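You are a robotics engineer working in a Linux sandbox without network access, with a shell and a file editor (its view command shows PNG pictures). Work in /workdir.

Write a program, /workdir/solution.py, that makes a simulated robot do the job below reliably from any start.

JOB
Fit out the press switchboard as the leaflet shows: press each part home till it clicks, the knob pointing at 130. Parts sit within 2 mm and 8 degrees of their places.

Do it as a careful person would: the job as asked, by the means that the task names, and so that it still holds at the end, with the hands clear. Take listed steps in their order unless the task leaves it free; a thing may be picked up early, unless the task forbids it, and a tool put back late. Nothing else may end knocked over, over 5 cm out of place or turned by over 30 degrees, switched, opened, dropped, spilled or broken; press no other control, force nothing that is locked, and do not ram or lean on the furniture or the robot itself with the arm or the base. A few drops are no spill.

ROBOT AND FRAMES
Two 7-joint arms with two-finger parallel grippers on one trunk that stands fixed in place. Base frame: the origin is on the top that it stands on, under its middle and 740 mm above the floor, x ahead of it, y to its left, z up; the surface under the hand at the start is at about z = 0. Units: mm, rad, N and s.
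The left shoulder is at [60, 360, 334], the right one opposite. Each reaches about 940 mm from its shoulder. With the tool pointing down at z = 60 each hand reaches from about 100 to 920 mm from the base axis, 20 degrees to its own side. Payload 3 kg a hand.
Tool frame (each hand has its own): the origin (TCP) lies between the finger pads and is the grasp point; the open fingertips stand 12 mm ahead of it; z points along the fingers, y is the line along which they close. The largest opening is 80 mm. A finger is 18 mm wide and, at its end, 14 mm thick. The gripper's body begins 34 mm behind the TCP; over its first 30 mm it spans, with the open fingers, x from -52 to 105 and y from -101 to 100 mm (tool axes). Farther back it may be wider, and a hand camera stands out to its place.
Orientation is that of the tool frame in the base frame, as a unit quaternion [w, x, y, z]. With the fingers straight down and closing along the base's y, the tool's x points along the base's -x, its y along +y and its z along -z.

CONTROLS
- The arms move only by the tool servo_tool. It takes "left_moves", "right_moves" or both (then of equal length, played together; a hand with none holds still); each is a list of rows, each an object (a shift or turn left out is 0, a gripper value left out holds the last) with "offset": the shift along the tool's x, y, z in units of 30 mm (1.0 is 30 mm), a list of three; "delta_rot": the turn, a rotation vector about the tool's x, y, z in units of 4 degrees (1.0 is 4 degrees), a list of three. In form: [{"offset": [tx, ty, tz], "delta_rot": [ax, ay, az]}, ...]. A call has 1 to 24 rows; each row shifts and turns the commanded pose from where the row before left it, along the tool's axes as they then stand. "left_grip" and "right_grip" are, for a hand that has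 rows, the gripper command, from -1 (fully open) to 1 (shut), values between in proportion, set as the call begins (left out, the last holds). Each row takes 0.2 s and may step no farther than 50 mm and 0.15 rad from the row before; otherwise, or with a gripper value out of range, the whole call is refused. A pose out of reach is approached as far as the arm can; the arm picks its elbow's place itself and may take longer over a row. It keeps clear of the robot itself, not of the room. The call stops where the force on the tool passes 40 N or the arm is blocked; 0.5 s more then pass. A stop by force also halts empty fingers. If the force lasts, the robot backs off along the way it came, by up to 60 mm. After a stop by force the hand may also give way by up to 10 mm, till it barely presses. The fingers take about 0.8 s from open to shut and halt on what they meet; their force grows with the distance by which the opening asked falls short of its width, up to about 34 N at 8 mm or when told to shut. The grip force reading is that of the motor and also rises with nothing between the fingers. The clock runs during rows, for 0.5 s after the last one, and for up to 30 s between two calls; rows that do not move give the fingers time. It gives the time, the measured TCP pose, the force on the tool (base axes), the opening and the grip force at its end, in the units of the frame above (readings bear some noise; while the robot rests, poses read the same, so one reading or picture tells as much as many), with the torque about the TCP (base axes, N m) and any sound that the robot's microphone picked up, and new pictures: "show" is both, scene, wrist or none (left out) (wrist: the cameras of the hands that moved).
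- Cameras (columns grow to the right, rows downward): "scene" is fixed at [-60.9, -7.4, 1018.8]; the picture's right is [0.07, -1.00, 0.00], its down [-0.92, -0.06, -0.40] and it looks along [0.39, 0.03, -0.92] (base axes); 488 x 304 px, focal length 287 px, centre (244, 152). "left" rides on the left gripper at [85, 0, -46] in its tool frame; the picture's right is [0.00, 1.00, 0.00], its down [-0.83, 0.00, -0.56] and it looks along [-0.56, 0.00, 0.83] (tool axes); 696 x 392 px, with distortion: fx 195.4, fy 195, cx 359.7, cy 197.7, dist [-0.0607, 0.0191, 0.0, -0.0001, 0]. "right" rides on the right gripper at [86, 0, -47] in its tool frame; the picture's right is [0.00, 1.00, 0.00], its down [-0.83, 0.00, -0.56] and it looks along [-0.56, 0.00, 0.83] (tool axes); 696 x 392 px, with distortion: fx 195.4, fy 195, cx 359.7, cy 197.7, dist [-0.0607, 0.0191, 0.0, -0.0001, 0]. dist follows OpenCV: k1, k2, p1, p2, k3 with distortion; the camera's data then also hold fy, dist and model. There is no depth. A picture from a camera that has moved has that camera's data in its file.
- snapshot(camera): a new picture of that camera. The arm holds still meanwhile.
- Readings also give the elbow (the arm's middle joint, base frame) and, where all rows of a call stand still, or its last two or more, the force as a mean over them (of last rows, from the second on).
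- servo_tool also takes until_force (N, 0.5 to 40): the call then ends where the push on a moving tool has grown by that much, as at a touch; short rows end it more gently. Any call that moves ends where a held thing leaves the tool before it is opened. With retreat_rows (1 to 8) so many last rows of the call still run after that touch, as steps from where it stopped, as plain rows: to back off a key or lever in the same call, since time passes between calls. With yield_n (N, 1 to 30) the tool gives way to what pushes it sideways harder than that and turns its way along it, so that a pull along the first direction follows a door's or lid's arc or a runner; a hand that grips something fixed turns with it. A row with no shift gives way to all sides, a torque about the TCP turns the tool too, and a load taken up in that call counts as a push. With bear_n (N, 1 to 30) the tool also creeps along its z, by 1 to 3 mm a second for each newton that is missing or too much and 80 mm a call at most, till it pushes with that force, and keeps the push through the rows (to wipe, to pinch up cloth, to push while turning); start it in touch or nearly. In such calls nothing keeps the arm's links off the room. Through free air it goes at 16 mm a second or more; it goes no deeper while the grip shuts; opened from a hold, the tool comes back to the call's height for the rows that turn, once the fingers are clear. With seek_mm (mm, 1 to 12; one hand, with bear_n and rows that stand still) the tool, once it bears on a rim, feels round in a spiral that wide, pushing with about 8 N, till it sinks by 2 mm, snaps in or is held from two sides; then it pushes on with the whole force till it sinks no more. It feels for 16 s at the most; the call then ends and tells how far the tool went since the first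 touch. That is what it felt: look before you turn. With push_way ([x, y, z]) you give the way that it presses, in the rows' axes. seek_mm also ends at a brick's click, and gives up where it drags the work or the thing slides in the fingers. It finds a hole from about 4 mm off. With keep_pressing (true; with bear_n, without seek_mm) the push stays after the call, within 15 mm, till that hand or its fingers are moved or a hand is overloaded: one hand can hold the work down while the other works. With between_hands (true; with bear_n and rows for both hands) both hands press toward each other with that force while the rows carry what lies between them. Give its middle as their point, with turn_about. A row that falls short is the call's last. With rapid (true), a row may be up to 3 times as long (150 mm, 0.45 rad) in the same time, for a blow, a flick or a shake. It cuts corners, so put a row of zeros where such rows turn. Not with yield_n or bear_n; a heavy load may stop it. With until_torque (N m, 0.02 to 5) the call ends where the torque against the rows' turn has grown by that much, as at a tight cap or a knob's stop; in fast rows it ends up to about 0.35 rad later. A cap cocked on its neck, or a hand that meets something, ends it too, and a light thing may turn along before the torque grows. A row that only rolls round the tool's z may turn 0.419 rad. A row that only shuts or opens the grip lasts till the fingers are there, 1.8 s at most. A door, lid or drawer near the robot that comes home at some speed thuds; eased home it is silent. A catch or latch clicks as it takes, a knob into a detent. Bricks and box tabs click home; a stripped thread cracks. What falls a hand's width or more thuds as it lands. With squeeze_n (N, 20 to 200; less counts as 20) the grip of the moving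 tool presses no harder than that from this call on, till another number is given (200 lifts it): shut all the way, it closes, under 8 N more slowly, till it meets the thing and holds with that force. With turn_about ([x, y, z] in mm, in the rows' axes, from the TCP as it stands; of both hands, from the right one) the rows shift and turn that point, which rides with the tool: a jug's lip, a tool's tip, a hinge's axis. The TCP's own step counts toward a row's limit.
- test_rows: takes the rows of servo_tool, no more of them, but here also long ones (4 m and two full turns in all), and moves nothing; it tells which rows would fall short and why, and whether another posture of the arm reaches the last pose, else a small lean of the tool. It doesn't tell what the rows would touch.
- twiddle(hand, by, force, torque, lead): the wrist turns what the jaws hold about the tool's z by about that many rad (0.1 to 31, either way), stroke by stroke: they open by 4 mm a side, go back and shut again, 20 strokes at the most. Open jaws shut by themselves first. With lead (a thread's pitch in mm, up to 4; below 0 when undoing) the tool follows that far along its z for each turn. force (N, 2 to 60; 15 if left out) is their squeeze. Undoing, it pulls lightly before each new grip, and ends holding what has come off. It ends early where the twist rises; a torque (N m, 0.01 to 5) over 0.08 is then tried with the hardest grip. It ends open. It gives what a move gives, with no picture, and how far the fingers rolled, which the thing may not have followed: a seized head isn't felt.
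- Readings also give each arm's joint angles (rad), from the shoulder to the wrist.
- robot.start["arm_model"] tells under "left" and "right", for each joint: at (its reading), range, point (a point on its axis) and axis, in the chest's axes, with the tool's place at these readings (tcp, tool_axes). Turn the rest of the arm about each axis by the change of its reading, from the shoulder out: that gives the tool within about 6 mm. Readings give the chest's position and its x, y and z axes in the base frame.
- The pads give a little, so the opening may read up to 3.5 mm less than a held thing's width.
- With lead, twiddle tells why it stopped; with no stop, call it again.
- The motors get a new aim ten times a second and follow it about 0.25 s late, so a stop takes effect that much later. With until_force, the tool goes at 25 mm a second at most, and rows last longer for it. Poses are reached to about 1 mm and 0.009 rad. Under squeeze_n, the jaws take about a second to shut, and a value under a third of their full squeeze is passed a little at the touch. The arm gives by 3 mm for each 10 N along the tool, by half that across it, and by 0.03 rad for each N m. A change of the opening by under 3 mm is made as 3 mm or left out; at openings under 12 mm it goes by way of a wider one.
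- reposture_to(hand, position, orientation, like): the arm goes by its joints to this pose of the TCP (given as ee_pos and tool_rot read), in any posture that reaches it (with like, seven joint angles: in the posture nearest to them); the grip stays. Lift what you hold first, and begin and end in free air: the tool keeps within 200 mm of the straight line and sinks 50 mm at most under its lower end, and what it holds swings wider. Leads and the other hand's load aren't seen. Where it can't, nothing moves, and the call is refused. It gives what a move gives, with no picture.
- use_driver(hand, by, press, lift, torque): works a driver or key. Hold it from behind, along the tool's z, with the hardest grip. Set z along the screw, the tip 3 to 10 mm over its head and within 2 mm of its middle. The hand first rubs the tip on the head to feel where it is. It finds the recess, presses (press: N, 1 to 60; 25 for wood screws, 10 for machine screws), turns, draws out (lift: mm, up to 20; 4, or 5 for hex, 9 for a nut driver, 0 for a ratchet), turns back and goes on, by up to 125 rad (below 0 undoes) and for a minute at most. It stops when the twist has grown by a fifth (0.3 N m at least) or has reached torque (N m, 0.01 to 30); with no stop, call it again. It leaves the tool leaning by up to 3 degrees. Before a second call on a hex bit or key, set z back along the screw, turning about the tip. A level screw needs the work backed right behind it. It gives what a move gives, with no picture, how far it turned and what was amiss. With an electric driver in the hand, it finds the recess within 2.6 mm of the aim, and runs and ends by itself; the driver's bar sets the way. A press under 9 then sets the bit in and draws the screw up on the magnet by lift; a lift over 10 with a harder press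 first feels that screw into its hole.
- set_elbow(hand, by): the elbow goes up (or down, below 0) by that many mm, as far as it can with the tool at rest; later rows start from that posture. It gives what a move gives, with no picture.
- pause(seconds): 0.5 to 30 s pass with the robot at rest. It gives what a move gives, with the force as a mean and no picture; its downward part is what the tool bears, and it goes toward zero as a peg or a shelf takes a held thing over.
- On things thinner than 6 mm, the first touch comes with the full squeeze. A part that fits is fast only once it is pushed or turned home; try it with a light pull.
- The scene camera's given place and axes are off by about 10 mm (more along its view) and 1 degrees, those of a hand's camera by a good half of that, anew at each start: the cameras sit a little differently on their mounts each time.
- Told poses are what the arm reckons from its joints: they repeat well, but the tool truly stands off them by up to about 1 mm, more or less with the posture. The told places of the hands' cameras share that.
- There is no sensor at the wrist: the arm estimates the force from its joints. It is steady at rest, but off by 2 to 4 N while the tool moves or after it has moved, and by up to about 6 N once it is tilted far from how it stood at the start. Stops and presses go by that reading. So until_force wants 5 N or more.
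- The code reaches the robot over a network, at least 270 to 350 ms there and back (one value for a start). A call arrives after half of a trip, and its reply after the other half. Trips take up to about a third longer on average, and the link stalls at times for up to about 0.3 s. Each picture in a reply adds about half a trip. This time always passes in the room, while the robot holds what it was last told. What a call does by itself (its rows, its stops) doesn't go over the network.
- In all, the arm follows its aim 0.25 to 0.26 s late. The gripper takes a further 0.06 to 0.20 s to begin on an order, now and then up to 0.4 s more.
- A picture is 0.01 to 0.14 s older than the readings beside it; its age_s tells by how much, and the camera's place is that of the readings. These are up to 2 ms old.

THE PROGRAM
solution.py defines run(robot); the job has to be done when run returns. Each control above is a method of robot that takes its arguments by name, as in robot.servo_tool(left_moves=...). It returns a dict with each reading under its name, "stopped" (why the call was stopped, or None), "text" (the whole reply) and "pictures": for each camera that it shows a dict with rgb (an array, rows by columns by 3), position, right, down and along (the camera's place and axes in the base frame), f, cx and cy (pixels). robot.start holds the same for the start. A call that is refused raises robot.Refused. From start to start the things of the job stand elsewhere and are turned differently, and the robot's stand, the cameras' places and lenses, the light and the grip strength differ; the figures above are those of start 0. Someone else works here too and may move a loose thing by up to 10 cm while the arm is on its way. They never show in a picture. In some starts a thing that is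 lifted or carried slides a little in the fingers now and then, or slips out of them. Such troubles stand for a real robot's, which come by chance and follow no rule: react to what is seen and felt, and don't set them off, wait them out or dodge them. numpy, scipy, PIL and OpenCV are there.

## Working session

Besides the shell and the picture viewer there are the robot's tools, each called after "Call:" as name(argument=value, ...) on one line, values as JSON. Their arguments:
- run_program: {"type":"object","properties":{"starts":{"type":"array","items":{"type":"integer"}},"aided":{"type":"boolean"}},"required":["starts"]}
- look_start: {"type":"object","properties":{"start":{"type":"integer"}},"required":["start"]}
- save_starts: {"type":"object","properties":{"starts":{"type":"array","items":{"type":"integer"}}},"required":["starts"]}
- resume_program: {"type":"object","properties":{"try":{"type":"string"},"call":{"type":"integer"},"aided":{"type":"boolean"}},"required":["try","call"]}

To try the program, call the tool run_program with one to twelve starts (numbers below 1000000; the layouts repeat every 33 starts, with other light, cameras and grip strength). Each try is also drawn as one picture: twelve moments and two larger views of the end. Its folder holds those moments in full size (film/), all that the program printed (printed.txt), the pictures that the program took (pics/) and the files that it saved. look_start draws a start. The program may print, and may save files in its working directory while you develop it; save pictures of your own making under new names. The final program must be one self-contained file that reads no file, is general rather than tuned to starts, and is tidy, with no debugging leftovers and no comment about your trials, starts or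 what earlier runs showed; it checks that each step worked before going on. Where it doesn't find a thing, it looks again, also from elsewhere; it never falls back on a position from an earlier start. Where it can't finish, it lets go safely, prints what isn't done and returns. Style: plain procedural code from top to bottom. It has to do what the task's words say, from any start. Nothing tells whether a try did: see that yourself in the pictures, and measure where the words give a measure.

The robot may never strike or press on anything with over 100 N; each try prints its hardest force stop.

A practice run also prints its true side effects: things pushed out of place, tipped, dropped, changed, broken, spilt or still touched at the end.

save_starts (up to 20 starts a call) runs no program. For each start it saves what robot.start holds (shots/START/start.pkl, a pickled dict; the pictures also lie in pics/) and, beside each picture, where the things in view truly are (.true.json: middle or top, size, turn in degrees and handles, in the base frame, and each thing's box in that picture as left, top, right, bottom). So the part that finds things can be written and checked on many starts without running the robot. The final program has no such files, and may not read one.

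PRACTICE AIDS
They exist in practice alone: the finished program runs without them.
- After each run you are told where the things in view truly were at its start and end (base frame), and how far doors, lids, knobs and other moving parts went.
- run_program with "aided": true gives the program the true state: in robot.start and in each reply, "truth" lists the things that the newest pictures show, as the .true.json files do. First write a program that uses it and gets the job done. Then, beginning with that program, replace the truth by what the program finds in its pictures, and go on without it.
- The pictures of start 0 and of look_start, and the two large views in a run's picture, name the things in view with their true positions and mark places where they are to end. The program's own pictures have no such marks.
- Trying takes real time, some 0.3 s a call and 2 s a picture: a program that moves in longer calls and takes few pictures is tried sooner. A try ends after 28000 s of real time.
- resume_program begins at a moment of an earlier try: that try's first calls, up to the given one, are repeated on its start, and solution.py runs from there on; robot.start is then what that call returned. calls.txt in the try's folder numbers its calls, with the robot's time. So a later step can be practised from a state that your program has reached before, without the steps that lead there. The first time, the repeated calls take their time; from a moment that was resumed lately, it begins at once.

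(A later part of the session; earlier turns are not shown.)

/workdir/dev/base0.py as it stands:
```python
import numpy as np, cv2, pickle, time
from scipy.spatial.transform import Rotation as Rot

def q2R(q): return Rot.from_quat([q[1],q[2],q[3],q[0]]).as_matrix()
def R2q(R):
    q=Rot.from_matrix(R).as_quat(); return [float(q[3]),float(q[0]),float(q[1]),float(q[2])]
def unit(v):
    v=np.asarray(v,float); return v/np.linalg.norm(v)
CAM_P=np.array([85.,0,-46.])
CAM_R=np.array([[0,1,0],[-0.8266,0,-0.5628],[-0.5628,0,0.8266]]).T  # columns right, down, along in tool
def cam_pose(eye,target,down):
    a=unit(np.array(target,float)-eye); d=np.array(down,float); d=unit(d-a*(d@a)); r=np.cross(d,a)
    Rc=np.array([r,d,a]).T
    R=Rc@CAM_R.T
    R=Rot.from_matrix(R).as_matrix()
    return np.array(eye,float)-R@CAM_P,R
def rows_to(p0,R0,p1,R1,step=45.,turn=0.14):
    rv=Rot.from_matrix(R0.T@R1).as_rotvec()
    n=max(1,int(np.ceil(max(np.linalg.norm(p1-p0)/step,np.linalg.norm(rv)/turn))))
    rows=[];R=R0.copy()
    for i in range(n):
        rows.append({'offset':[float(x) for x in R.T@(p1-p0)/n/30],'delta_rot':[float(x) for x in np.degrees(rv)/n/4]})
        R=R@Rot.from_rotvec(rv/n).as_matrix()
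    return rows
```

```bash
cd /workdir && cat dev/p3_arm.py dev/devtools.py dev/collect.py
```

```text
# ---------------------------------------------------------------- the arms' geometry

SHOULDER = {"left": np.array([60.0, 360.0, 334.0]), "right": np.array([60.0, -360.0, 334.0])}
SENSE = {"left": np.array([-1, 1, -1, 1, -1, 1, -1.0]), "right": np.ones(7)}
UPPER_ARM, FOREARM, WRIST = np.array([82.5, 0, 316]), np.array([-82.5, 0, 384]), np.array([-88.0, 0, 207])
JOINT_LOW = np.array([-2.862, -1.728, -2.862, 0.105, -2.862, -0.576, -3.648])
JOINT_HIGH = np.array([2.862, 1.728, 2.862, 3.037, 2.862, 2.6, 2.077])
PARKED = np.array([-1.1, -0.65, 0.0, 2.4, 0.0, 1.39, -0.8])
CAMERA = pose([85, 0, -46], np.array([[0, 1, 0], [-0.8266, 0, -0.5628], [-0.5628, 0, 0.8266]]).T)

# Balls (x, y, z, radius) that cover the links, each in the frame that it rides on.
LINK_BALLS = [np.array(balls, float) for balls in (
    [[-85, 0, -290, 85], [-10, 0, -280, 85], [0, 0, -190, 66], [0, 0, -110, 64]],
    [[0, -60, -10, 66], [0, 60, 0, 66], [0, 0, 0, 62]],
    [[0, 15, 85, 62], [0, 0, 165, 60], [20, 15, 240, 62], [82, 52, 316, 60], [82, -52, 316, 60]],
    [[-65, -15, 75, 62], [-82, 0, 160, 58]],
    [[0, 45, -160, 48], [0, 80, -85, 42], [0, 70, 0, 56], [0, 0, 0, 56]],
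    [[-88, 0, -20, 52], [-88, 0, 25, 48], [-88, 0, 65, 46]],
    [[0, y, z, 30] for y in (-78, -39, 0, 39, 78) for z in (-58, -98)]
    + [[0, 65, -142, 30], [-42, 0, -66, 26], [88, 0, -64, 25], [50, 0, -86, 12]]
    + [[0, y, z, 15] for y in (-52, -18, 18, 52) for z in (-22, 0)])]
RADII = np.concatenate([balls[:, 3] for balls in LINK_BALLS])
LINK_OF = np.concatenate([[i] * len(balls) for i, balls in enumerate(LINK_BALLS)])
SELF_PAIRS = np.nonzero((LINK_OF[None] >= LINK_OF[:, None] + 4) | ((LINK_OF[:, None] == 0) & (LINK_OF[None] == 3)))


def hand_points(width):
    """Points on the two fingers, opened to this width, and on the rest of the hand, in the tool frame."""
    sections = [(12, 7, 0, 13), (9.5, 9, 0, 14), (2, 9, 0, 14), (-6, 9, 0, 15), (-15, 10, 9, 21), (-25, 10.5, 12, 26),
                (-34, 10.5, 2, 26)]
    fingers = np.vstack([lattice((-x, 0, x), side * (width / 2 + np.linspace(inner, outer, 3)), [z])
                         for z, x, inner, outer in sections for side in (-1, 1)])
    along = np.linspace(-102, 102, 17)
    ring = np.linspace(0, 2 * np.pi, 12, endpoint=False)
    body = np.vstack([
        lattice((-17, 0, 17), along, [-34]), lattice((-20, 20), along, (-42, -62, -85, -110)),
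        lattice((-52, -42, -33), (-17, -6, 6, 17), [-46]), lattice([-52], (-17, -6, 6, 17), (-58, -70, -83)),
        carry(pose([88, 0, -63], CAMERA[:3, :3]), lattice((-15, 0, 15), (-13, 0, 13), (-13, 0, 13))),
        [[35, 0, -88], [50, 0, -82], [65, 0, -76]],
        np.column_stack([44 * np.cos(ring), 44 * np.sin(ring), np.full(12, -116)])])
    return fingers, body


def link_frames(hand, joints):
    """Places and axes of the links, from the foot to the tool, for postures (n, 7)."""
    q = np.atleast_2d(joints) * SENSE[hand]
    shoulder = np.broadcast_to(SHOULDER[hand], (len(q), 3))
    first = about(2, q[:, 0])
    upper = first @ about(1, q[:, 1]) @ about(2, q[:, 2])
    elbow = shoulder + upper @ UPPER_ARM
    fore = upper @ about(1, q[:, 3])
    wrist = elbow + fore @ FOREARM
    fifth = fore @ about(2, q[:, 4])
    sixth = fifth @ about(1, q[:, 5])
    return [(shoulder, np.broadcast_to(np.eye(3), first.shape)), (shoulder, first), (shoulder, upper), (elbow, fore),
            (wrist, fifth), (wrist, sixth), (wrist + sixth @ WRIST, sixth @ about(2, q[:, 6]))]


def tool_pose(hand, joints):
    place, rot = link_frames(hand, joints)[-1]
    return pose(place[0], rot[0])


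def ball_places(hand, joints):
    return np.concatenate([place[:, None] + balls[:, :3] @ rot.transpose(0, 2, 1)
                           for (place, rot), balls in zip(link_frames(hand, joints), LINK_BALLS)], 1)


def postures(hand, tool, steps=72):
    """All postures that reach a tool pose, for a row of angles of the last joint."""
    q7 = np.linspace(JOINT_LOW[6] + 0.08, JOINT_HIGH[6] - 0.08, steps) * SENSE[hand][6]
    sixth = tool[:3, :3] @ about(2, -q7)
    reach = tool[:3, 3] - sixth @ WRIST - SHOULDER[hand]
    a, b = np.linalg.norm(UPPER_ARM), np.linalg.norm(FOREARM)
    cos_bend = ((reach ** 2).sum(1) - a * a - b * b) / (2 * a * b)
    q4 = np.arccos(np.clip(cos_bend, -1, 1)) + np.arctan2(82.5, 316) + np.arctan2(82.5, 384)
    in_fore = about(1, -q4) @ UPPER_ARM + FOREARM
    in_sixth = np.einsum("nji,nj->ni", sixth, reach)
    sin5 = -in_sixth[:, 1] / in_fore[:, 0]
    valid = (np.abs(cos_bend) < 1) & (np.abs(sin5) < 1)
    q4, q7, sixth, in_fore, in_sixth, sin5 = (v[valid] for v in (q4, q7, sixth, in_fore, in_sixth, sin5))
    found = []
    for q5 in (np.arcsin(sin5), np.pi - np.arcsin(sin5)):
        q6 = np.arctan2(in_fore[:, 0] * np.cos(q5), in_fore[:, 2]) - np.arctan2(in_sixth[:, 0], in_sixth[:, 2])
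        upper = sixth @ about(1, -q6) @ about(2, -q5) @ about(1, -q4)
        for s in (1, -1):
            found.append(np.column_stack([
                np.arctan2(s * upper[:, 1, 2], s * upper[:, 0, 2]), s * np.arccos(np.clip(upper[:, 2, 2], -1, 1)),
                np.arctan2(s * upper[:, 2, 1], -s * upper[:, 2, 0]), q4, q5, q6, q7]))
    q = np.vstack(found) * SENSE[hand]
    q[:, :6] = (q[:, :6] + np.pi) % (2 * np.pi) - np.pi
    return q[np.all((q > JOINT_LOW + 0.05) & (q < JOINT_HIGH - 0.05), axis=1)]


def joints_of(job, hand):
    return np.array(job["now"][hand + "_joint angles"])


def other(hand):
    return HANDS[1 - HANDS.index(hand)]


def room_left(hand, joints, blocks, other_joints, links=7):
    """Least distance of the arm's first links from the room, and of the arm from itself and the other arm."""
    balls = ball_places(hand, joints).astype(np.float32)
    moving = (LINK_OF > 1) & (LINK_OF < links)
    to_room = clearance(balls[:, moving], blocks, RADII[moving])
    i, j = SELF_PAIRS
    to_self = (np.linalg.norm(balls[:, i] - balls[:, j], axis=2) - RADII[i] - RADII[j]).min(1)
    others = ball_places(other(hand), other_joints)[0].astype(np.float32)
    squares = (balls ** 2).sum(2)[:, :, None] + (others ** 2).sum(1) - 2 * balls @ others.T
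    to_other = (np.sqrt(np.maximum(squares, 0)) - RADII[:, None] - RADII).min((1, 2))
    return to_room, np.minimum(to_self, to_other - 10)


def strain(hand, joints, blocks):
    """How awkward postures are: near limits, stretched, elbow low or close to something. Infinite if unsafe."""
    to_room, to_robot = room_left(hand, joints, blocks, PARKED, links=6)
    margin = np.minimum(joints - JOINT_LOW, JOINT_HIGH - joints)
    elbow_height = link_frames(hand, joints)[3][0][:, 2]
    cost = (np.maximum(0, 1 - margin / 0.35) ** 2).sum(1) * 2 + np.maximum(0, 1.2 - joints[:, 3]) * 3
    cost += np.maximum(0, 560 - elbow_height) / 200 + 0.1 * joints[:, 2] ** 2 + 0.05 * joints[:, 4] ** 2
    cost += np.maximum(0, 45 - to_room) / 25 + np.maximum(0, 45 - to_robot) / 25
    return np.where((to_room > 12) & (to_robot > 12), cost, np.inf)


def best_posture(hand, tools, blocks, near=None):
    """The posture at the first of some nearby tool poses from which the rest are reached most easily; its cost."""
    cost = later = None
    for tool in tools[::-1]:
        q = postures(hand, tool)
        if not len(q):
            return None, np.inf
        own = strain(hand, q, blocks)
        if later is not None:
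            change = np.abs(q[:, None] - later[None]).max(2)
            own = np.maximum(own, np.where(change < 0.7, cost + np.maximum(0, change - 0.3) * 3, np.inf).min(1))
        cost, later = own, q
    total = cost if near is None else cost + 0.25 * np.linalg.norm(later - near, axis=1)
    best = total.argmin()
    return (later[best], total[best]) if np.isfinite(total[best]) else (None, np.inf)


# ---------------------------------------------------------------- moving

def measured(job, hand):
    w, x, y, z = job["now"][hand + "_tool_rot"]
    return pose(job["now"][hand + "_ee_pos"], Rotation.from_quat([x, y, z, w]).as_matrix())


def opening(job, hand):
    return job["now"][hand + "_gripper_width"]


def note_reply(job, hand, reply, aim):
    """Keep a reply and the pose that the hand is now told to hold; True if it got there."""
    job["now"] = reply
    if reply.get("heard"):
        job["heard"].append(str(reply["heard"]))
    distance, angle = gap(aim, measured(job, hand))
    arrived = not reply["stopped"] and distance < 4 and angle < 0.04
    job["aim"][hand] = aim if arrived else measured(job, hand)
    return arrived


def move(job, hand, goal, step=20.0, **options):
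    """Move the tool on a straight line, by step mm a row; True if it got there."""
    start = job["aim"][hand]
    distance, angle = gap(start, goal)
    count = int(np.clip(np.ceil(max(distance / step, angle / 0.1)), 1, 24))
    twist = turn_vector(start[:3, :3].T @ goal[:3, :3]) / count
    stride = start[:3, :3].T @ (goal[:3, 3] - start[:3, 3]) / count
    rows = [{"offset": (turn(-k * twist) @ stride / 30).tolist(), "delta_rot": (np.degrees(twist) / 4).tolist()}
            for k in range(count)]
    return note_reply(job, hand, job["robot"].servo_tool(**{hand + "_moves": rows}, **options), goal)


def hold_still(job, hand, rows=1, **options):
    return note_reply(job, hand, job["robot"].servo_tool(**{hand + "_moves": [{}] * rows}, **options), job["aim"][hand])


def set_opening(job, hand, width, **options):
    hold_still(job, hand, **{hand + "_grip": float(np.clip(1 - width / 40, -1, 1))}, **options)


def path_room(job, hand, starts, ends, blocks):
    """Least clearance, beyond what its ends have, along each straight way through the joints."""
    share = np.linspace(0, 1, 15)[None, :, None]
    q = (starts[:, None] * (1 - share) + ends[:, None] * share).reshape(-1, 7)
    to_room, to_robot = room_left(hand, q, blocks, joints_of(job, other(hand)))
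    if job["held"][hand]:
        place, rot = link_frames(hand, q)[-1]
        to_room = np.minimum(to_room, clearance((place + rot[:, :, 2] * 10)[:, None], blocks, 40.0))
    spare = []
    for room, wanted in ((to_room, 30), (to_robot, 18)):
        room = room.reshape(len(starts), -1)
        easing = np.minimum(room[:, :1] - 3 + 60 * share[..., 0], room[:, -1:] - 3 + 60 * (1 - share[..., 0]))
        spare.append((room - np.minimum(wanted, easing)).min(1))
    return np.minimum(*spare)


def find_path(job, hand, start, goal, blocks):
    """Postures to go through, the goal last, so that the arm keeps clear; None if there is no way."""
    if path_room(job, hand, start[None], goal[None], blocks)[0] >= 0:
        return [goal]
    random = np.random.default_rng(0)
    easy = np.array([0, -0.3, 0, 2.0, 0, 1.3, 0])
    from_start, to_goal = [], []
    for spread in (0.2, 0.35, 0.5, 0.7, 0.9):
        share, lift = random.uniform(0, 1, (2, 80, 1))
        via = start * (1 - share) + goal * share
        via += (easy - via) * lift * [0, 1, 0.6, 1, 0.6, 1, 0] + random.normal(0, spread, via.shape) * 0.6
        via = np.clip(via, JOINT_LOW + 0.15, JOINT_HIGH - 0.15)
        to_room, to_robot = room_left(hand, via, blocks, joints_of(job, other(hand)))
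        via = via[(to_room > 50) & (to_robot > 25)]
        if not len(via):
            continue
        first = path_room(job, hand, np.tile(start, (len(via), 1)), via, blocks) >= 0
        second = path_room(job, hand, via, np.tile(goal, (len(via), 1)), blocks) >= 0
        if np.any(first & second):
            return [min(via[first & second], key=lambda v: np.linalg.norm(v - start) + np.linalg.norm(v - goal)), goal]
        from_start += list(via[first])
        to_goal += list(via[second])
        pairs = sorted(itertools.product(from_start, to_goal), key=lambda p: np.linalg.norm(p[0] - p[1]))[:60]
        if pairs:
            free = path_room(job, hand, *np.array(pairs).transpose(1, 0, 2), blocks) >= 0
            if free.any():
                return [*pairs[free.argmax()], goal]
    return None


def swing(job, hand, joints, tool):
    """One move by the joints, halved while the tool would stray far from a straight line."""
    start = joints_of(job, hand)
    places = link_frames(hand, np.linspace(start, joints, 9))[-1][0]
    stray = np.linalg.norm(places - np.linspace(places[0], places[-1], 9), axis=1).max()
    if stray > 150 or places[:, 2].min() < min(places[0, 2], places[-1, 2]) - 35:
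        middle = (start + joints) / 2
        if not swing(job, hand, middle, tool_pose(hand, middle)):
            return False
    x, y, z, w = Rotation.from_matrix(tool[:3, :3]).as_quat().tolist()
    try:
        reply = job["robot"].reposture_to(hand=hand, position=tool[:3, 3].tolist(), orientation=[w, x, y, z],
                                          like=joints.tolist())
    except job["robot"].Refused as refusal:
        log(job, "refused", hand, np.round(start, 2), np.round(joints, 2), refusal)  # DEV
        return False
    if np.abs(np.array(reply[hand + "_joint angles"]) - joints).max() > 0.3 or reply["stopped"]:  # DEV
        log(job, "swing differs", hand, np.round(joints, 2), reply[hand + "_joint angles"], reply["stopped"])  # DEV
    return note_reply(job, hand, reply, tool)


def travel(job, hand, joints, tool=None):
    """Bring the arm to a posture through free air, the other arm parked first; True if it got there."""
    if joints is not PARKED and np.abs(joints_of(job, other(hand)) - PARKED).max() > 0.4:
        travel(job, other(hand), PARKED)
    path = find_path(job, hand, joints_of(job, hand), joints, obstacles(job))
    if path is None:
        log(job, "no path", hand, np.round(joints_of(job, hand), 2), np.round(joints, 2))  # DEV
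        return False
    tools = [tool_pose(hand, q) for q in path[:-1]] + [tool_pose(hand, joints) if tool is None else tool]
    for q, at in zip(path, tools):
        before = joints_of(job, hand)
        if not swing(job, hand, q, at):
            if job["now"]["stopped"]:
                swing(job, hand, before, tool_pose(hand, before))
            return False
    return True


def viewpoints(job, hand, eye, target, blocks):
    """Ways to hold the camera at eye with the target in view and clear of the fingers, the easiest first."""
    ahead = unit(np.asarray(target, float) - eye)
    base = unit(np.cross(ahead, [0.3, 1, 0.1]))
    found = []
    for roll in np.arange(12) * np.pi / 6:
        right = turn(ahead * roll) @ base
        for nod in (0.05, 0.4):
            camera = pose(eye, np.column_stack([right, np.cross(ahead, right), ahead]) @ about(0, -nod))
            tool = camera @ inverse(CAMERA)
            tool[:3, :3] = turn(turn_vector(tool[:3, :3]))
            hand_balls = LINK_BALLS[-1]
            if clearance(carry(tool, hand_balls[:, :3]), blocks, hand_balls[:, 3]) < 22:
                continue
            joints, cost = best_posture(hand, [tool], blocks, near=joints_of(job, hand))
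            if joints is not None:
                found.append((cost + nod, joints, tool))
    return sorted(found, key=lambda way: way[0])


import pickle, time as _time  # DEV


def log(job, *words):  # DEV
    print("[%.0f|%.0f]" % (job["now"]["time"], _time.process_time()), *words, flush=True)  # DEV


def start_job(robot):
    job = {"robot": robot, "now": robot.start, "heard": [], "held": dict.fromkeys(HANDS), "board": None,
           "board_for": {}, "parts": [], "clutter": [], "aim": {}}
    for hand in HANDS:
        job["aim"][hand] = measured(job, hand)
    return job

SHOTS = []
def shoot(job, hand, tag):
    r = job["robot"].snapshot(camera=hand)
    SHOTS.append(dict(hand=hand, tag=tag, pic=r["pictures"][hand], tool=measured(job, hand), width=opening(job, hand), truth=r["truth"]))
    return r["truth"]

def look(job, hand, eye, target, tag):
    for cost, q, tool in viewpoints(job, hand, np.array(eye, float), target, obstacles(job))[:3]:
        if travel(job, hand, q, tool):
            return shoot(job, hand, tag)
    log(job, "no view", hand, tag, eye)

def run(robot):
    job = start_job(robot)
    travel(job, "left", PARKED)
    truth = look(job, "right", [300, -220, 450], [365, -220, 0], "first")
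    b = [t for t in truth if t["name"] in ("press switchboard", "electrical parts board")][0]["centre"]
    job["board"] = B = pose([b[0], b[1], 0])
    job["clutter"] = [block([110, 200, 0], [380, 470, 125], B)]
    things = {}
    def add(truth):
        for t in truth or []:
            if any(k in t["name"] for k in ("fuse", "relay", "timer", "lamp", "knob", "cover")):
                things[tuple(t["centre"])] = t
        job["parts"] = [dict(kind=t["name"], pose=pose(c), exact=False, held=False) for c, t in things.items()]
    add(truth)
    for hand, s in (("right", -1), ("left", 1)):
        views = [([-40, 250 * s, 300], [-20, 220 * s, 0]), ([0, 130 * s, 220], [20, 10 * s, 60]), ([-110, 0, 220], [10, 0, 60]),
                 ([90, 20 * s, 230], [20, 20, 60]), ([0, -120 * s, 230], [20, 0, 60])]
        for i, (eye, target) in enumerate(views):
            add(look(job, hand, carry(B, eye), carry(B, target), "survey" if i == 0 else "calib"))
        for c, t in list(things.items()):
            c = np.array(c)
            best = "left" if c[1] > 0 or (c[1] > -250 and c[0] < 250) else "right"
            if best != hand:
                continue
            ways = []
            blocks = obstacles(job)
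            for a in np.arange(8) * np.pi / 4:
                eye = c + 160 * np.array([np.cos(a) * 0.57, np.sin(a) * 0.57, 0.82])
                w = viewpoints(job, hand, eye, c, blocks)
                if w:
                    ways.append((w[0][0], a, w[0][1], w[0][2]))
            taken = []
            for cost, a, q, tool in sorted(ways, key=lambda w: w[0]):
                if len(taken) < 3 and all(np.cos(a - t_) < 0.1 for t_ in taken) and travel(job, hand, q, tool):
                    taken.append(a); shoot(job, hand, (t["name"], tuple(c)))
            log(job, t["name"], c, hand, len(ways), np.round(np.degrees(taken)))
    pickle.dump(SHOTS, open("shots.pkl", "wb"))
```

```bash
cd /workdir && cat dev/g0.py dev/mont.py; ls runs/009_start5 runs/009_start5/pics | head -60; cat runs/009_start5/printed.txt; cat shots/5/pics/*scene.true.json | head -c 3500; ls shots/5 shots/5/pics
```

```text
import sys; sys.path.insert(0,'/workdir/dev')
from base0 import *
def proj(pic,X):
    R=np.array([pic['right'],pic['down'],pic['along']]); c=(np.asarray(X,float)-pic['position'])@R.T
    x=c[...,0]/c[...,2]; y=c[...,1]/c[...,2]
    k1,k2,p1,p2,k3=pic.get('dist',[0]*5); r2=x*x+y*y; d=1+k1*r2+k2*r2*r2+k3*r2**3
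    return np.stack([pic['f']*(x*d+2*p1*x*y+p2*(r2+2*x*x))+pic['cx'],pic.get('fy',pic['f'])*(y*d+p1*(r2+2*y*y)+2*p2*x*y)+pic['cy']],-1)
def ortho(pic,o,u,v,ur,vr,s=4,grid=10):
    us=np.arange(ur[0]*s,ur[1]*s)/s; vs=np.arange(vr[0]*s,vr[1]*s)/s
    X=np.array(o,float)+us[None,:,None]*np.array(u,float)+vs[:,None,None]*np.array(v,float)
    uv=proj(pic,X).astype(np.float32)
    im=cv2.remap(np.ascontiguousarray(pic['rgb'][:,:,::-1]),uv[...,0],uv[...,1],cv2.INTER_CUBIC)
    im=(255*(im/255.)**0.7).astype(np.uint8)
    ov=im.copy()
    if grid:
        for a in range(int(np.ceil(ur[0]/grid))*grid,ur[1],grid):
            x=int((a-ur[0])*s); cv2.line(ov,(x,0),(x,im.shape[0]),(0,255,255),1)
        for a in range(int(np.ceil(vr[0]/grid))*grid,vr[1],grid):
            x=int((a-vr[0])*s); cv2.line(ov,(0,x),(im.shape[1],x),(0,255,255),1)
        im=cv2.addWeighted(im,0.78,ov,0.22,0)
        k=grid*(2 if grid*s<40 else 1)
        for a in range(int(np.ceil(ur[0]/k))*k,ur[1],k): cv2.putText(im,str(a),(int((a-ur[0])*s)-8,10),0,0.35,(0,255,255),1)
        for a in range(int(np.ceil(vr[0]/k))*k,vr[1],k): cv2.putText(im,str(a),(0,int((a-vr[0])*s)+3),0,0.35,(0,255,255),1)
    return im
def grid_save(f,ims,cols):
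    H=max(i.shape[0] for i in ims);W=max(i.shape[1] for i in ims)
    ims=[cv2.copyMakeBorder(i,0,H-i.shape[0],0,W-i.shape[1],0) for i in ims]
    while len(ims)%cols: ims.append(ims[0]*0)
    cv2.imwrite(f,np.vstack([np.hstack(ims[i:i+cols]) for i in range(0,len(ims),cols)]))
def fix(pic,d):
    R=np.array([pic['right'],pic['down'],pic['along']]).T
    R=Rot.from_matrix(R).as_matrix()
    R2=R@Rot.from_rotvec(d[3:6]/100).as_matrix(); p=dict(pic)
    p.update(position=pic['position']+R@d[:3],right=R2[:,0],down=R2[:,1],along=R2[:,2]); return p
def Rz(a): c,s=np.cos(a),np.sin(a); return np.array([[c,-s,0],[s,c,0],[0,0,1.]])
def Ry(a): c,s=np.cos(a),np.sin(a); return np.array([[c,0,s],[0,1.,0],[-s,0,c]])
def fk(h,q):
    q=np.array(q,float)*([-1,1,-1,1,-1,1,-1] if h=='left' else 1)
    p=np.array([60,360 if h=='left' else -360,334.]); R=Rz(q[0])@Ry(q[1])@Rz(q[2]); p=p+R@[82.5,0,316]
    R=R@Ry(q[3]); p=p+R@[-82.5,0,384]; R=R@Rz(q[4])@Ry(q[5]); p=p+R@[-88,0,207]; return p,R@Rz(q[6])
class X:
    def __init__(s,robot): s.r=robot; s.st=robot.start; s.shots=[]
    def pose(s,h): return np.array(s.st[h+'_ee_pos']),q2R(s.st[h+'_tool_rot'])
    def rep(s,h,tag):
        t=s.st; extra={k:v for k,v in t.items() if not k.startswith(('left_','right_','chest','text','truth','pictures','time','stopped','left joints','right joints'))}
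        print(tag,'t',t['time'],t[h+'_ee_pos'],'F',t[h+'_force'],'w',t[h+'_gripper_width'],t[h+'_grasp_force'],t['stopped'],extra)
    def go(s,h,p,R,g=None,step=45.,tag='go',**k):
        rows=rows_to(*s.pose(h),np.array(p,float),R,step)
        for i in range(0,len(rows),24):
            kw={h+'_moves':rows[i:i+24]}
            if g is not None: kw[h+'_grip']=g
            s.st=s.r.servo_tool(**kw,**k)
        s.rep(h,tag)
    def still(s,h,n=1,g=None,tag='still',**k):
        kw={h+'_moves':[{}]*n}
        if g is not None: kw[h+'_grip']=g
        s.st=s.r.servo_tool(**kw,**k); s.rep(h,tag)
    def snap(s,h):
        r=s.r.snapshot(camera=h); s.shots.append((h,r['pictures'][h],{k:v for k,v in s.st.items() if k not in('pictures','text')}))
        pickle.dump(s.shots,open('shots.pkl','wb'))
    def truth(s,n): print([(t['centre'],t['yaw'],t['tilt']) for t in s.st['truth'] if n in t['name']])
D=np.diag([-1.,1,-1])
import sys,cv2,numpy as np
# usage: mont.py out cols scale rot files...
out,cols,sc,rot=sys.argv[1],int(sys.argv[2]),float(sys.argv[3]),int(sys.argv[4])
ims=[]
for f in sys.argv[5:]:
    c=None
    if '@' in f: f,c=f.split('@'); c=[int(x) for x in c.split(',')]
    im=cv2.imread(f)
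    if c: im=im[c[1]:c[3],c[0]:c[2]]
    if rot: im=im[::-1,::-1]
    im=cv2.resize(im,None,fx=sc,fy=sc,interpolation=cv2.INTER_CUBIC)
    cv2.putText(im,f.split('/')[-1][:-4],(3,14),0,0.45,(0,255,255),1)
    ims.append(im)
H=max(i.shape[0] for i in ims);W=max(i.shape[1] for i in ims)
ims=[cv2.copyMakeBorder(i,0,H-i.shape[0],0,W-i.shape[1],0) for i in ims]
while len(ims)%cols: ims.append(ims[0]*0)
cv2.imwrite(out,np.vstack([np.hstack(ims[i:i+cols]) for i in range(0,len(ims),cols)]))
runs/009_start5:
calls.txt
film
film.png
pics
printed.txt
shots.pkl
solution.py

runs/009_start5/pics:
000_left.json
000_left.png
000_right.json
000_right.png
000_scene.json
000_scene.png
008_right.json
008_right.png
011_right.json
011_right.png
013_right.json
013_right.png
017_right.json
017_right.png
021_right.json
021_right.png
024_right.json
024_right.png
029_right.json
029_right.png
034_right.json
034_right.png
038_right.json
038_right.png
042_right.json
042_right.png
047_right.json
047_right.png
052_right.json
052_right.png
056_right.json
056_right.png
059_right.json
059_right.png
063_right.json
063_right.png
067_right.json
067_right.png
069_right.json
069_right.png
072_right.json
072_right.png
074_right.json
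074_right.png
078_right.json
078_right.png
082_right.json
082_right.png
086_right.json
086_right.png
[47|1] fuse carrier [385. -33.  22.] right 5 [225. 135.]
[65|1] heater relay [ 296. -246.   28.] right 8 [135.  45. 315.]
[82|2] red pilot lamp [ 200. -625.   23.] right 8 [ 45. 225. 315.]
[93|2] green pilot lamp [ 255. -728.   23.] right 8 [270. 180.  90.]
[104|2] heat knob [ 163. -772.   17.] right 8 [ 90.   0. 180.]
[117|3] terminal cover [ 325. -680.   23.] right 8 [225. 135. 315.]
[128|3] refused left [0.83 0.89 0.36 1.26 0.32 0.92 0.28] [ 0.91  1.05  0.69  1.03 -0.74  1.12  1.76] it found no way there; nothing moved
[128|3] no view left calib [ 205. -420.  220.]
[134|3] no view left calib [ 315. -540.  230.]
[145|3] fuse carrier [ 186. -100.   24.] left 8 [315.  45. 135.]
[156|4] press timer [ 193. -194.   34.] left 8 [135.  45. 315.]
{"time_s": 0.0, "things": [{"name": "fuse carrier", "centre": [186.0, -100.0, 24.0], "size": [24.0, 60.0, 37.0], "yaw": -79.0, "tilt": 106, "foot_top_z": [7.0, 40.0], "box": [208, 139, 227, 148]}, {"name": "fuse carrier", "centre": [385.0, -33.0, 22.0], "size": [24.0, 60.0, 37.0], "yaw": 56.0, "tilt": 108, "foot_top_z": [-5.0, 49.0], "box": [267, 132, 282, 140]}, {"name": "heater relay", "centre": [296.0, -246.0, 28.0], "size": [30.0, 36.0, 53.0], "yaw": -48.0, "tilt": 91, "foot_top_z": [12.0, 43.0]}, {"name": "press timer", "centre": [193.0, -194.0, 34.0], "size": [44.0, 44.0, 67.0], "yaw": 163.0, "tilt": 90, "foot_top_z": [12.0, 56.0], "box": [213, 140, 232, 161]}, {"name": "red pilot lamp", "centre": [200.0, -625.0, 23.0], "size": [22.0, 22.0, 29.0], "yaw": -57.0, "tilt": 94, "foot_top_z": [8.0, 37.0], "box": [240, 220, 254, 233]}, {"name": "green pilot lamp", "centre": [255.0, -728.0, 23.0], "size": [22.0, 22.0, 29.0], "yaw": -23.0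, "tilt": 94, "foot_top_z": [9.0, 37.0], "box": [282, 245, 297, 261]}, {"name": "heat knob", "centre": [163.0, -772.0, 17.0], "size": [32.0, 32.0, 20.0], "yaw": -157.0, "tilt": 32, "foot_top_z": [-3.0, 36.0], "box": [228, 266, 251, 289]}, {"name": "terminal cover", "centre": [325.0, -680.0, 23.0], "size": [59.0, 29.0, 22.0], "yaw": 148.0, "tilt": 0, "foot_top_z": [12.0, 34.0], "box": [301, 225, 337, 249]}, {"name": "blue work shorts", "centre": [576.0, -81.0, 33.0], "corners": [[456.0, -106.0, 1.0], [561.0, -215.0, 7.0], [694.0, -143.0, 10.0], [611.0, 40.0, 1.0]], "top_z": 123.0, "own_corners": [[524.0, -72.0, 1.0], [529.0, -189.0, 1.0], [637.0, -203.0, 3.0], [664.0, -54.0, 3.0]], "lies_open": 0.18, "neck": [592.0, -159.0, 1.0], "box": [300, 107, 362, 158]}]}shots/5:
pics
start.pkl

shots/5/pics:
000_left.json
000_left.png
000_left.true.json
000_right.json
000_right.png
000_right.true.json
000_scene.json
000_scene.png
000_scene.true.json
```

View /workdir/start0/pics/000_scene.png

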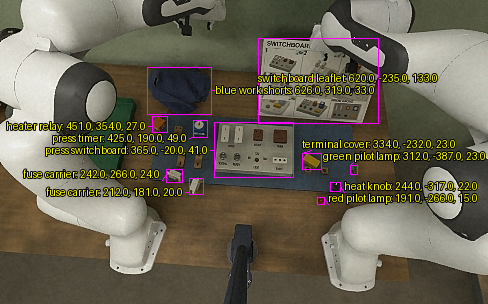

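```bash
cd /workdir && python3 dev/mont.py tmp/m.png 2 1 0 runs/009_start5/pics/008_right.png runs/009_start5/pics/011_right.png runs/009_start5/pics/017_right.png runs/009_start5/pics/029_right.png runs/009_start6/pics/00[5-9]_right.png runs/009_start21/pics/00[5-9]_right.png; ls runs/009_start6/pics/*.png runs/009_start21/pics/*.png | wc -l; cat runs/009_start5/pics/029_right.json
```

```text
71
{"position": [320.5, -99.0, 155.2], "right": [-0.8507, -0.1708, -0.4971], "down": [-0.3607, 0.8776, 0.3157], "along": [0.3824, 0.4479, -0.8082], "f": 195.4, "cx": 359.7, "cy": 197.7, "fy": 195.0, "dist": [-0.0607, 0.0191, 0.0, -0.0001, 0], "model": "radial", "age_s": 0.026}
```

View /workdir/tmp/m.png

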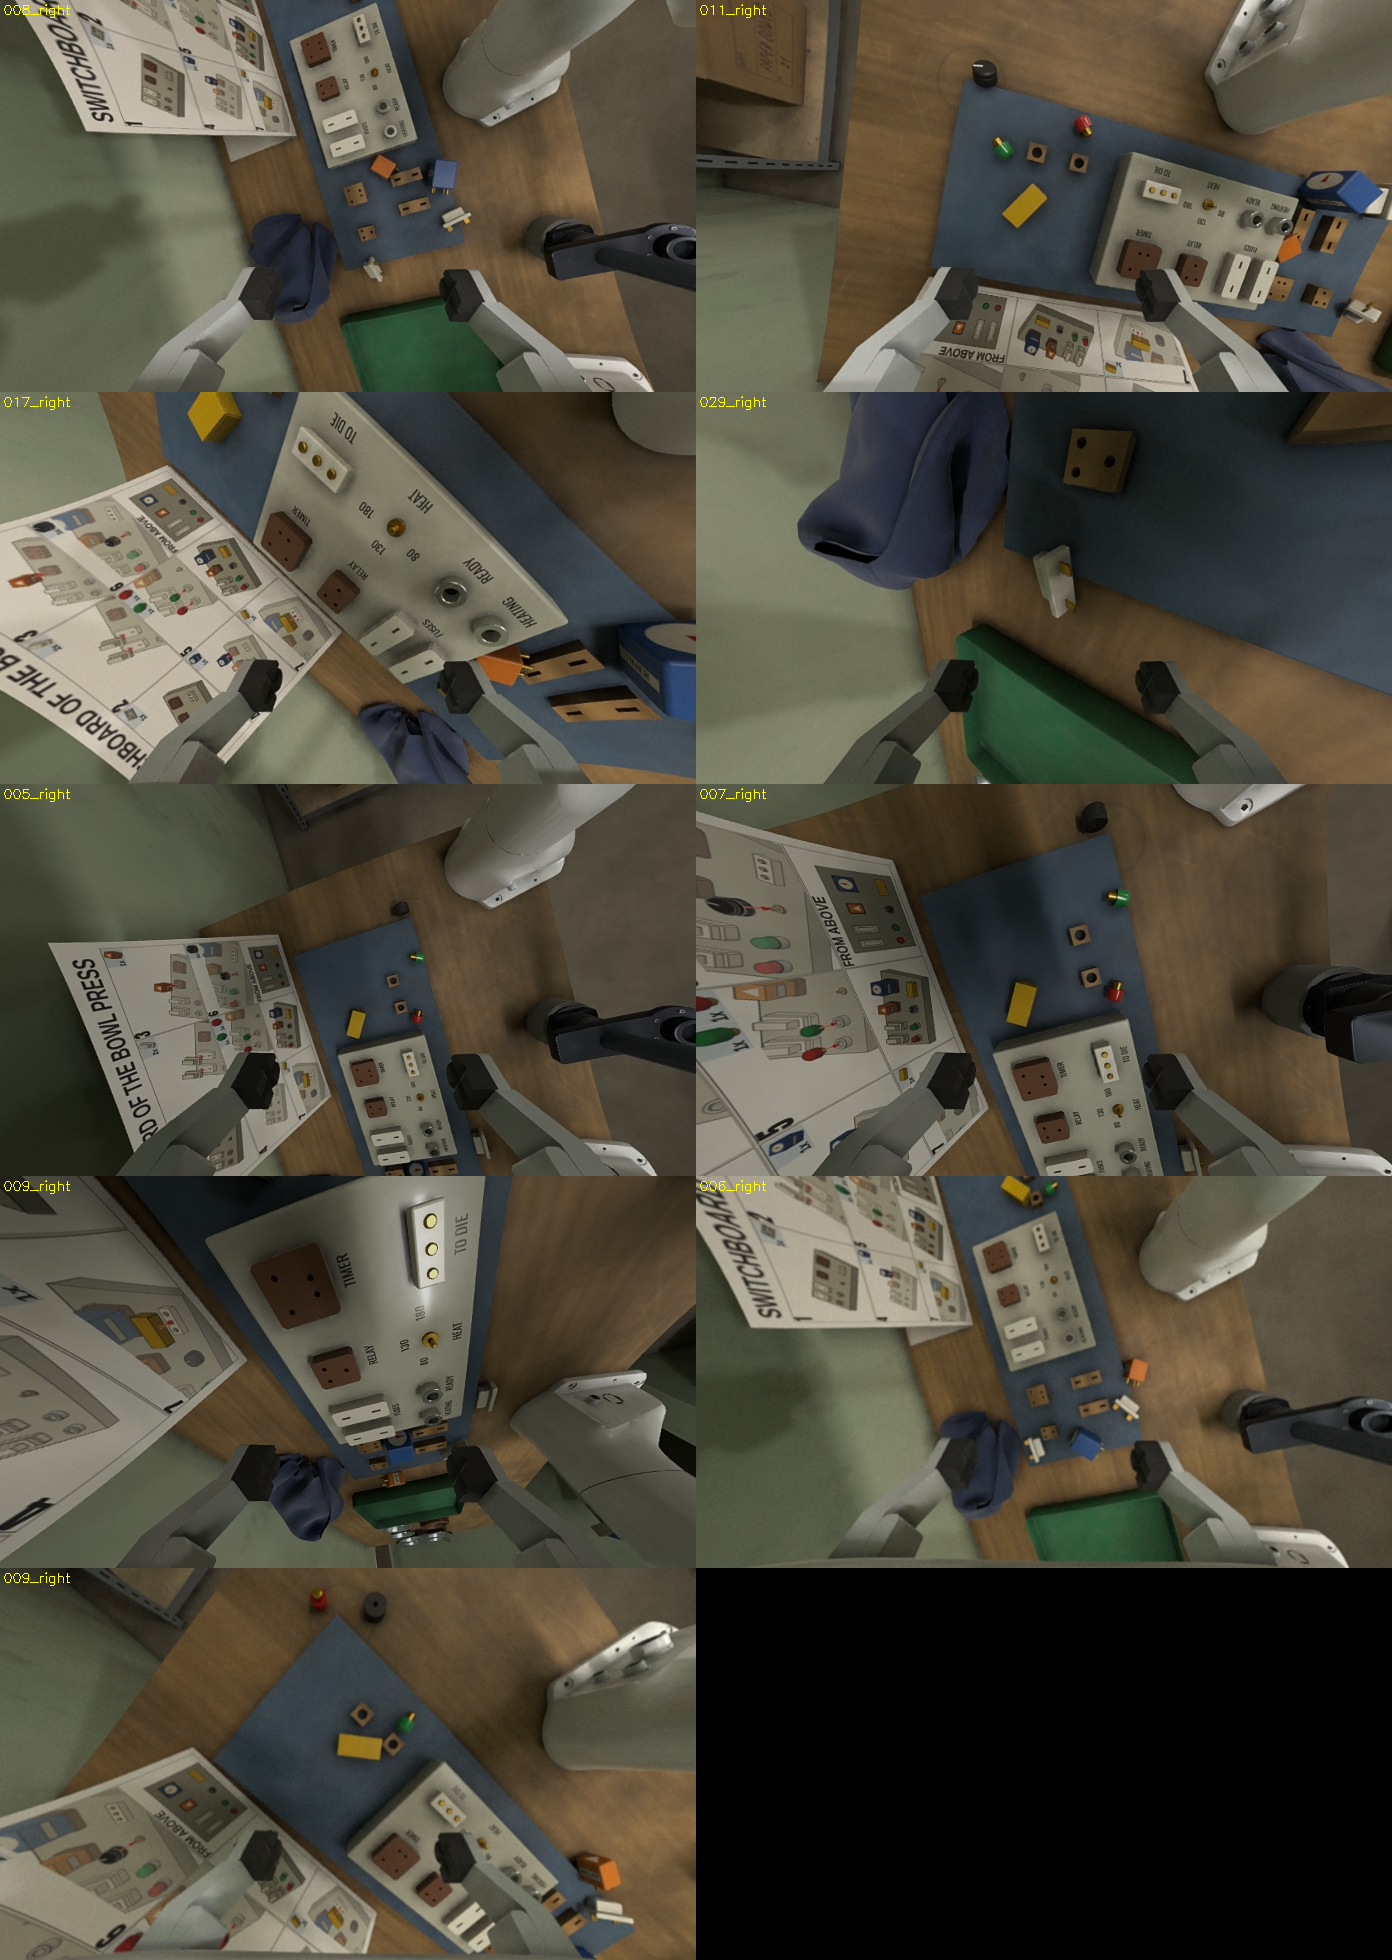

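```bash
cd /workdir && python3 - <<'E'
import json,glob
for s in range(33):
    th={}
    for f in glob.glob(f'shots/{s}/pics/*.true.json'):
        for t in json.load(open(f))['things']:
            th[(t['name'],tuple(t['centre']))]=t
    out=[]
    for (n,c),t in sorted(th.items()):
        k=[k for k in ('fuse','relay','timer','red','green p','knob','cover','press switch') if k in n]
        if k: out.append("%s(%d,%d,%d|%s)"%(k[0][:2].upper() if k[0]!='red' else 'RD',*c,t.get('tilt')))
    print(s,' '.join(out))
E
```

```text
0 FU(212,181,20|100) FU(242,266,24|106) GR(312,-387,23|94) KN(244,-317,22|0) RE(451,354,27|90) PR(365,-20,41|0) TI(425,190,49|0) RD(191,-266,15|180) CO(334,-232,23|0)
1 FU(346,313,24|106) FU(386,181,24|107) GR(271,-267,23|94) KN(271,-431,10|0) RE(253,322,27|90) PR(365,-20,41|0) TI(198,191,28|85) RD(312,-353,23|94) CO(362,-207,23|0)
2 FU(207,-272,14|71) FU(303,-136,24|106) GR(272,-739,23|94) KN(284,-844,22|0) RE(362,-289,27|90) PR(365,-470,41|0) TI(445,-108,34|90) RD(161,-787,11|94) CO(399,-748,23|0)
3 FU(249,276,24|106) FU(270,416,24|106) GR(230,-342,11|94) KN(311,-151,22|0) RE(475,403,27|90) PR(365,80,41|0) TI(402,420,34|90) RD(285,-288,23|94) CO(444,-133,23|0)
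4 FU(193,283,19|180) FU(289,312,24|106) GR(244,-345,23|94) KN(261,-295,22|0) RE(390,327,27|90) PR(365,-20,41|0) TI(374,187,34|90) RD(282,-396,23|94) CO(408,-288,23|0)
5 FU(186,-100,24|106) FU(385,-33,22|108) GR(255,-728,23|94) KN(163,-772,17|32) RE(296,-246,28|91) TI(193,-194,34|90) RD(200,-625,23|94) CO(325,-680,23|0)
6 FU(206,244,12|95) FU(260,384,24|106) GR(239,-213,23|94) KN(242,-320,16|90) RE(411,477,22|97) PR(365,80,41|0) TI(372,298,34|90) RD(272,-92,23|94) CO(404,-111,23|0)
7 FU(327,4,24|106) FU(361,-156,24|106) GR(262,-811,11|94) KN(288,-659,22|0) RE(248,-178,27|90) PR(365,-370,41|0) TI(425,-160,49|0) RD(237,-611,23|94) CO(463,-594,23|0)
8 FU(230,-133,26|68) FU(401,-12,24|106) GR(186,-798,11|94) KN(204,-694,22|0) RE(337,-41,28|91) TI(425,-152,34|90) RD(232,-607,23|94) CO(316,-626,23|0)
9 FU(206,117,19|103) FU(212,249,12|106) GR(309,-222,23|94) KN(253,-312,16|31) RE(351,454,27|90) PR(365,80,41|0) TI(425,290,49|0) RD(145,-199,11|94) CO(387,-157,23|0)
10 FU(204,-537,19|180) FU(419,-269,35|0) GR(262,-658,23|94) KN(313,-880,10|0) RE(443,-91,27|90) TI(202,-395,29|80) RD(145,-864,11|94) CO(347,-733,23|0)
11 FU(207,287,19|104) FU(209,394,20|107) GR(275,-260,23|94) KN(299,-335,10|0) RE(284,245,27|90) PR(365,80,41|0) TI(409,452,34|90) RD(238,-343,11|94) CO(361,-148,23|0)
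12 FU(201,-23,19|180) FU(428,453,24|106) GR(248,-220,23|94) KN(264,-310,17|38) RE(235,187,27|90) PR(365,80,41|0) TI(335,457,34|90) RD(185,-246,11|94) CO(425,-105,23|0)
13 FU(209,-20,12|106) FU(372,268,24|106) GR(241,-358,23|94) KN(262,-270,22|0) RE(234,162,27|90) PR(365,-20,41|0) TI(412,346,34|90) RD(292,-191,23|94) CO(349,-276,23|0)
14 FU(212,230,12|106) FU(384,251,24|106) KN(239,-276,22|0) RE(239,364,27|90) PR(365,80,41|0) TI(467,322,34|90) RD(231,-203,23|95) CO(354,-141,23|0)
15 FU(403,1,24|106) FU(417,-105,24|106) GR(116,-569,11|94) KN(203,-591,22|0) RE(291,-41,27|90) TI(156,-256,30|106) RD(232,-740,23|94) CO(398,-615,23|0)
16 FU(231,-159,24|106) FU(412,-75,24|106) GR(313,-736,23|94) KN(204,-788,15|90) RE(209,-254,23|101) PR(365,-420,41|0) TI(469,-240,34|90) RD(240,-671,23|94) CO(466,-662,23|0)
17 FU(253,285,24|106) FU(353,226,24|106) GR(310,-325,23|94) KN(262,-420,10|0) RE(528,144,21|80) PR(365,-20,41|0) TI(349,348,34|90) RD(196,-247,11|94) CO(439,-247,23|0)
18 FU(209,67,19|93) FU(356,270,24|106) GR(307,-257,23|94) KN(253,-288,22|0) RE(234,170,27|90) PR(365,80,41|0) TI(313,410,34|90) RD(302,-342,11|94) CO(456,-98,23|0)
19 FU(203,261,19|180) FU(438,415,24|106) GR(230,-152,23|94) KN(237,-289,22|0) RE(401,482,21|79) PR(365,80,41|0) TI(312,441,34|90) RD(275,-312,14|112) CO(377,-124,23|0)
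20 FU(165,-499,12|106) FU(248,-149,24|106) GR(254,-734,23|94) KN(240,-782,22|0) RE(313,-98,27|90) TI(472,-198,34|90) RD(276,-598,23|94) CO(418,-629,23|0)
21 FU(244,-83,24|106) FU(471,-41,24|106) GR(264,-578,23|94) KN(184,-717,10|180) RE(208,-151,23|99) PR(365,-370,41|0) TI(346,-27,34|90) RD(230,-778,15|180) CO(335,-602,23|0)
22 FU(272,-33,24|106) FU(459,28,12|106) GR(198,-620,11|94) KN(205,-715,16|90) RE(450,-115,27|90) PR(365,-370,41|0) TI(224,-347,34|90) RD(204,-558,16|144) CO(430,-645,23|0)
23 FU(273,-120,24|106) FU(418,-269,24|105) GR(156,-674,11|94) KN(186,-810,22|0) RE(200,-169,27|90) TI(190,-304,34|90) RD(249,-772,23|94) CO(400,-672,23|0)
24 FU(186,126,19|180) FU(472,308,24|106) GR(214,-401,11|94) KN(240,-263,22|0) RE(329,343,27|90) PR(365,-20,41|0) TI(400,383,28|73) RD(267,-207,23|94) CO(386,-202,23|0)
25 FU(183,89,12|106) FU(361,172,24|106) GR(212,-325,11|94) KN(276,-325,22|0) RE(377,284,27|90) PR(365,-20,41|0) TI(212,257,31|99) RD(264,-229,23|94) CO(357,-285,23|0)
26 FU(292,436,24|106) FU(449,256,24|106) GR(199,-107,15|180) KN(204,-206,10|0) RE(385,377,27|90) PR(365,80,41|0) TI(219,180,33|107) RD(240,-261,23|94) CO(370,-126,23|0)
27 FU(244,231,24|106) FU(462,349,24|106) GR(212,-339,11|94) KN(285,-390,22|0) RE(432,237,27|90) PR(365,-20,41|0) TI(203,154,29|82) RD(233,-192,23|94) CO(362,-208,23|0)
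28 FU(138,-218,12|106) FU(275,-27,24|106) GR(138,-730,11|94) KN(220,-585,22|0) RE(211,-17,27|90) TI(262,-135,49|0) RD(149,-641,15|180) CO(317,-638,23|0)
29 FU(211,274,14|43) FU(478,303,24|106) GR(236,-134,23|94) KN(244,-197,22|0) RE(211,144,23|97) PR(365,80,41|0) TI(355,444,34|90) RD(255,-340,11|94) CO(458,-156,23|0)
30 FU(212,-383,20|102) FU(303,-225,24|106) GR(244,-660,23|94) KN(253,-775,22|0) RE(291,-129,27|90) PR(365,-470,41|0) TI(375,-119,34|90) RD(185,-749,11|94) CO(454,-686,23|0)
31 FU(201,140,14|67) FU(234,263,24|106) GR(231,-113,23|94) KN(253,-327,10|0) RE(232,327,27|90) PR(365,80,41|0) TI(377,394,34|90) RD(191,-56,11|94) CO(383,-121,23|0)
32 FU(234,-111,24|106) FU(337,-13,14|43) GR(213,-711,23|94) KN(263,-783,22|0) RE(322,-245,27|90) TI(173,-171,34|90) RD(180,-576,23|94) CO(300,-630,23|0)
```

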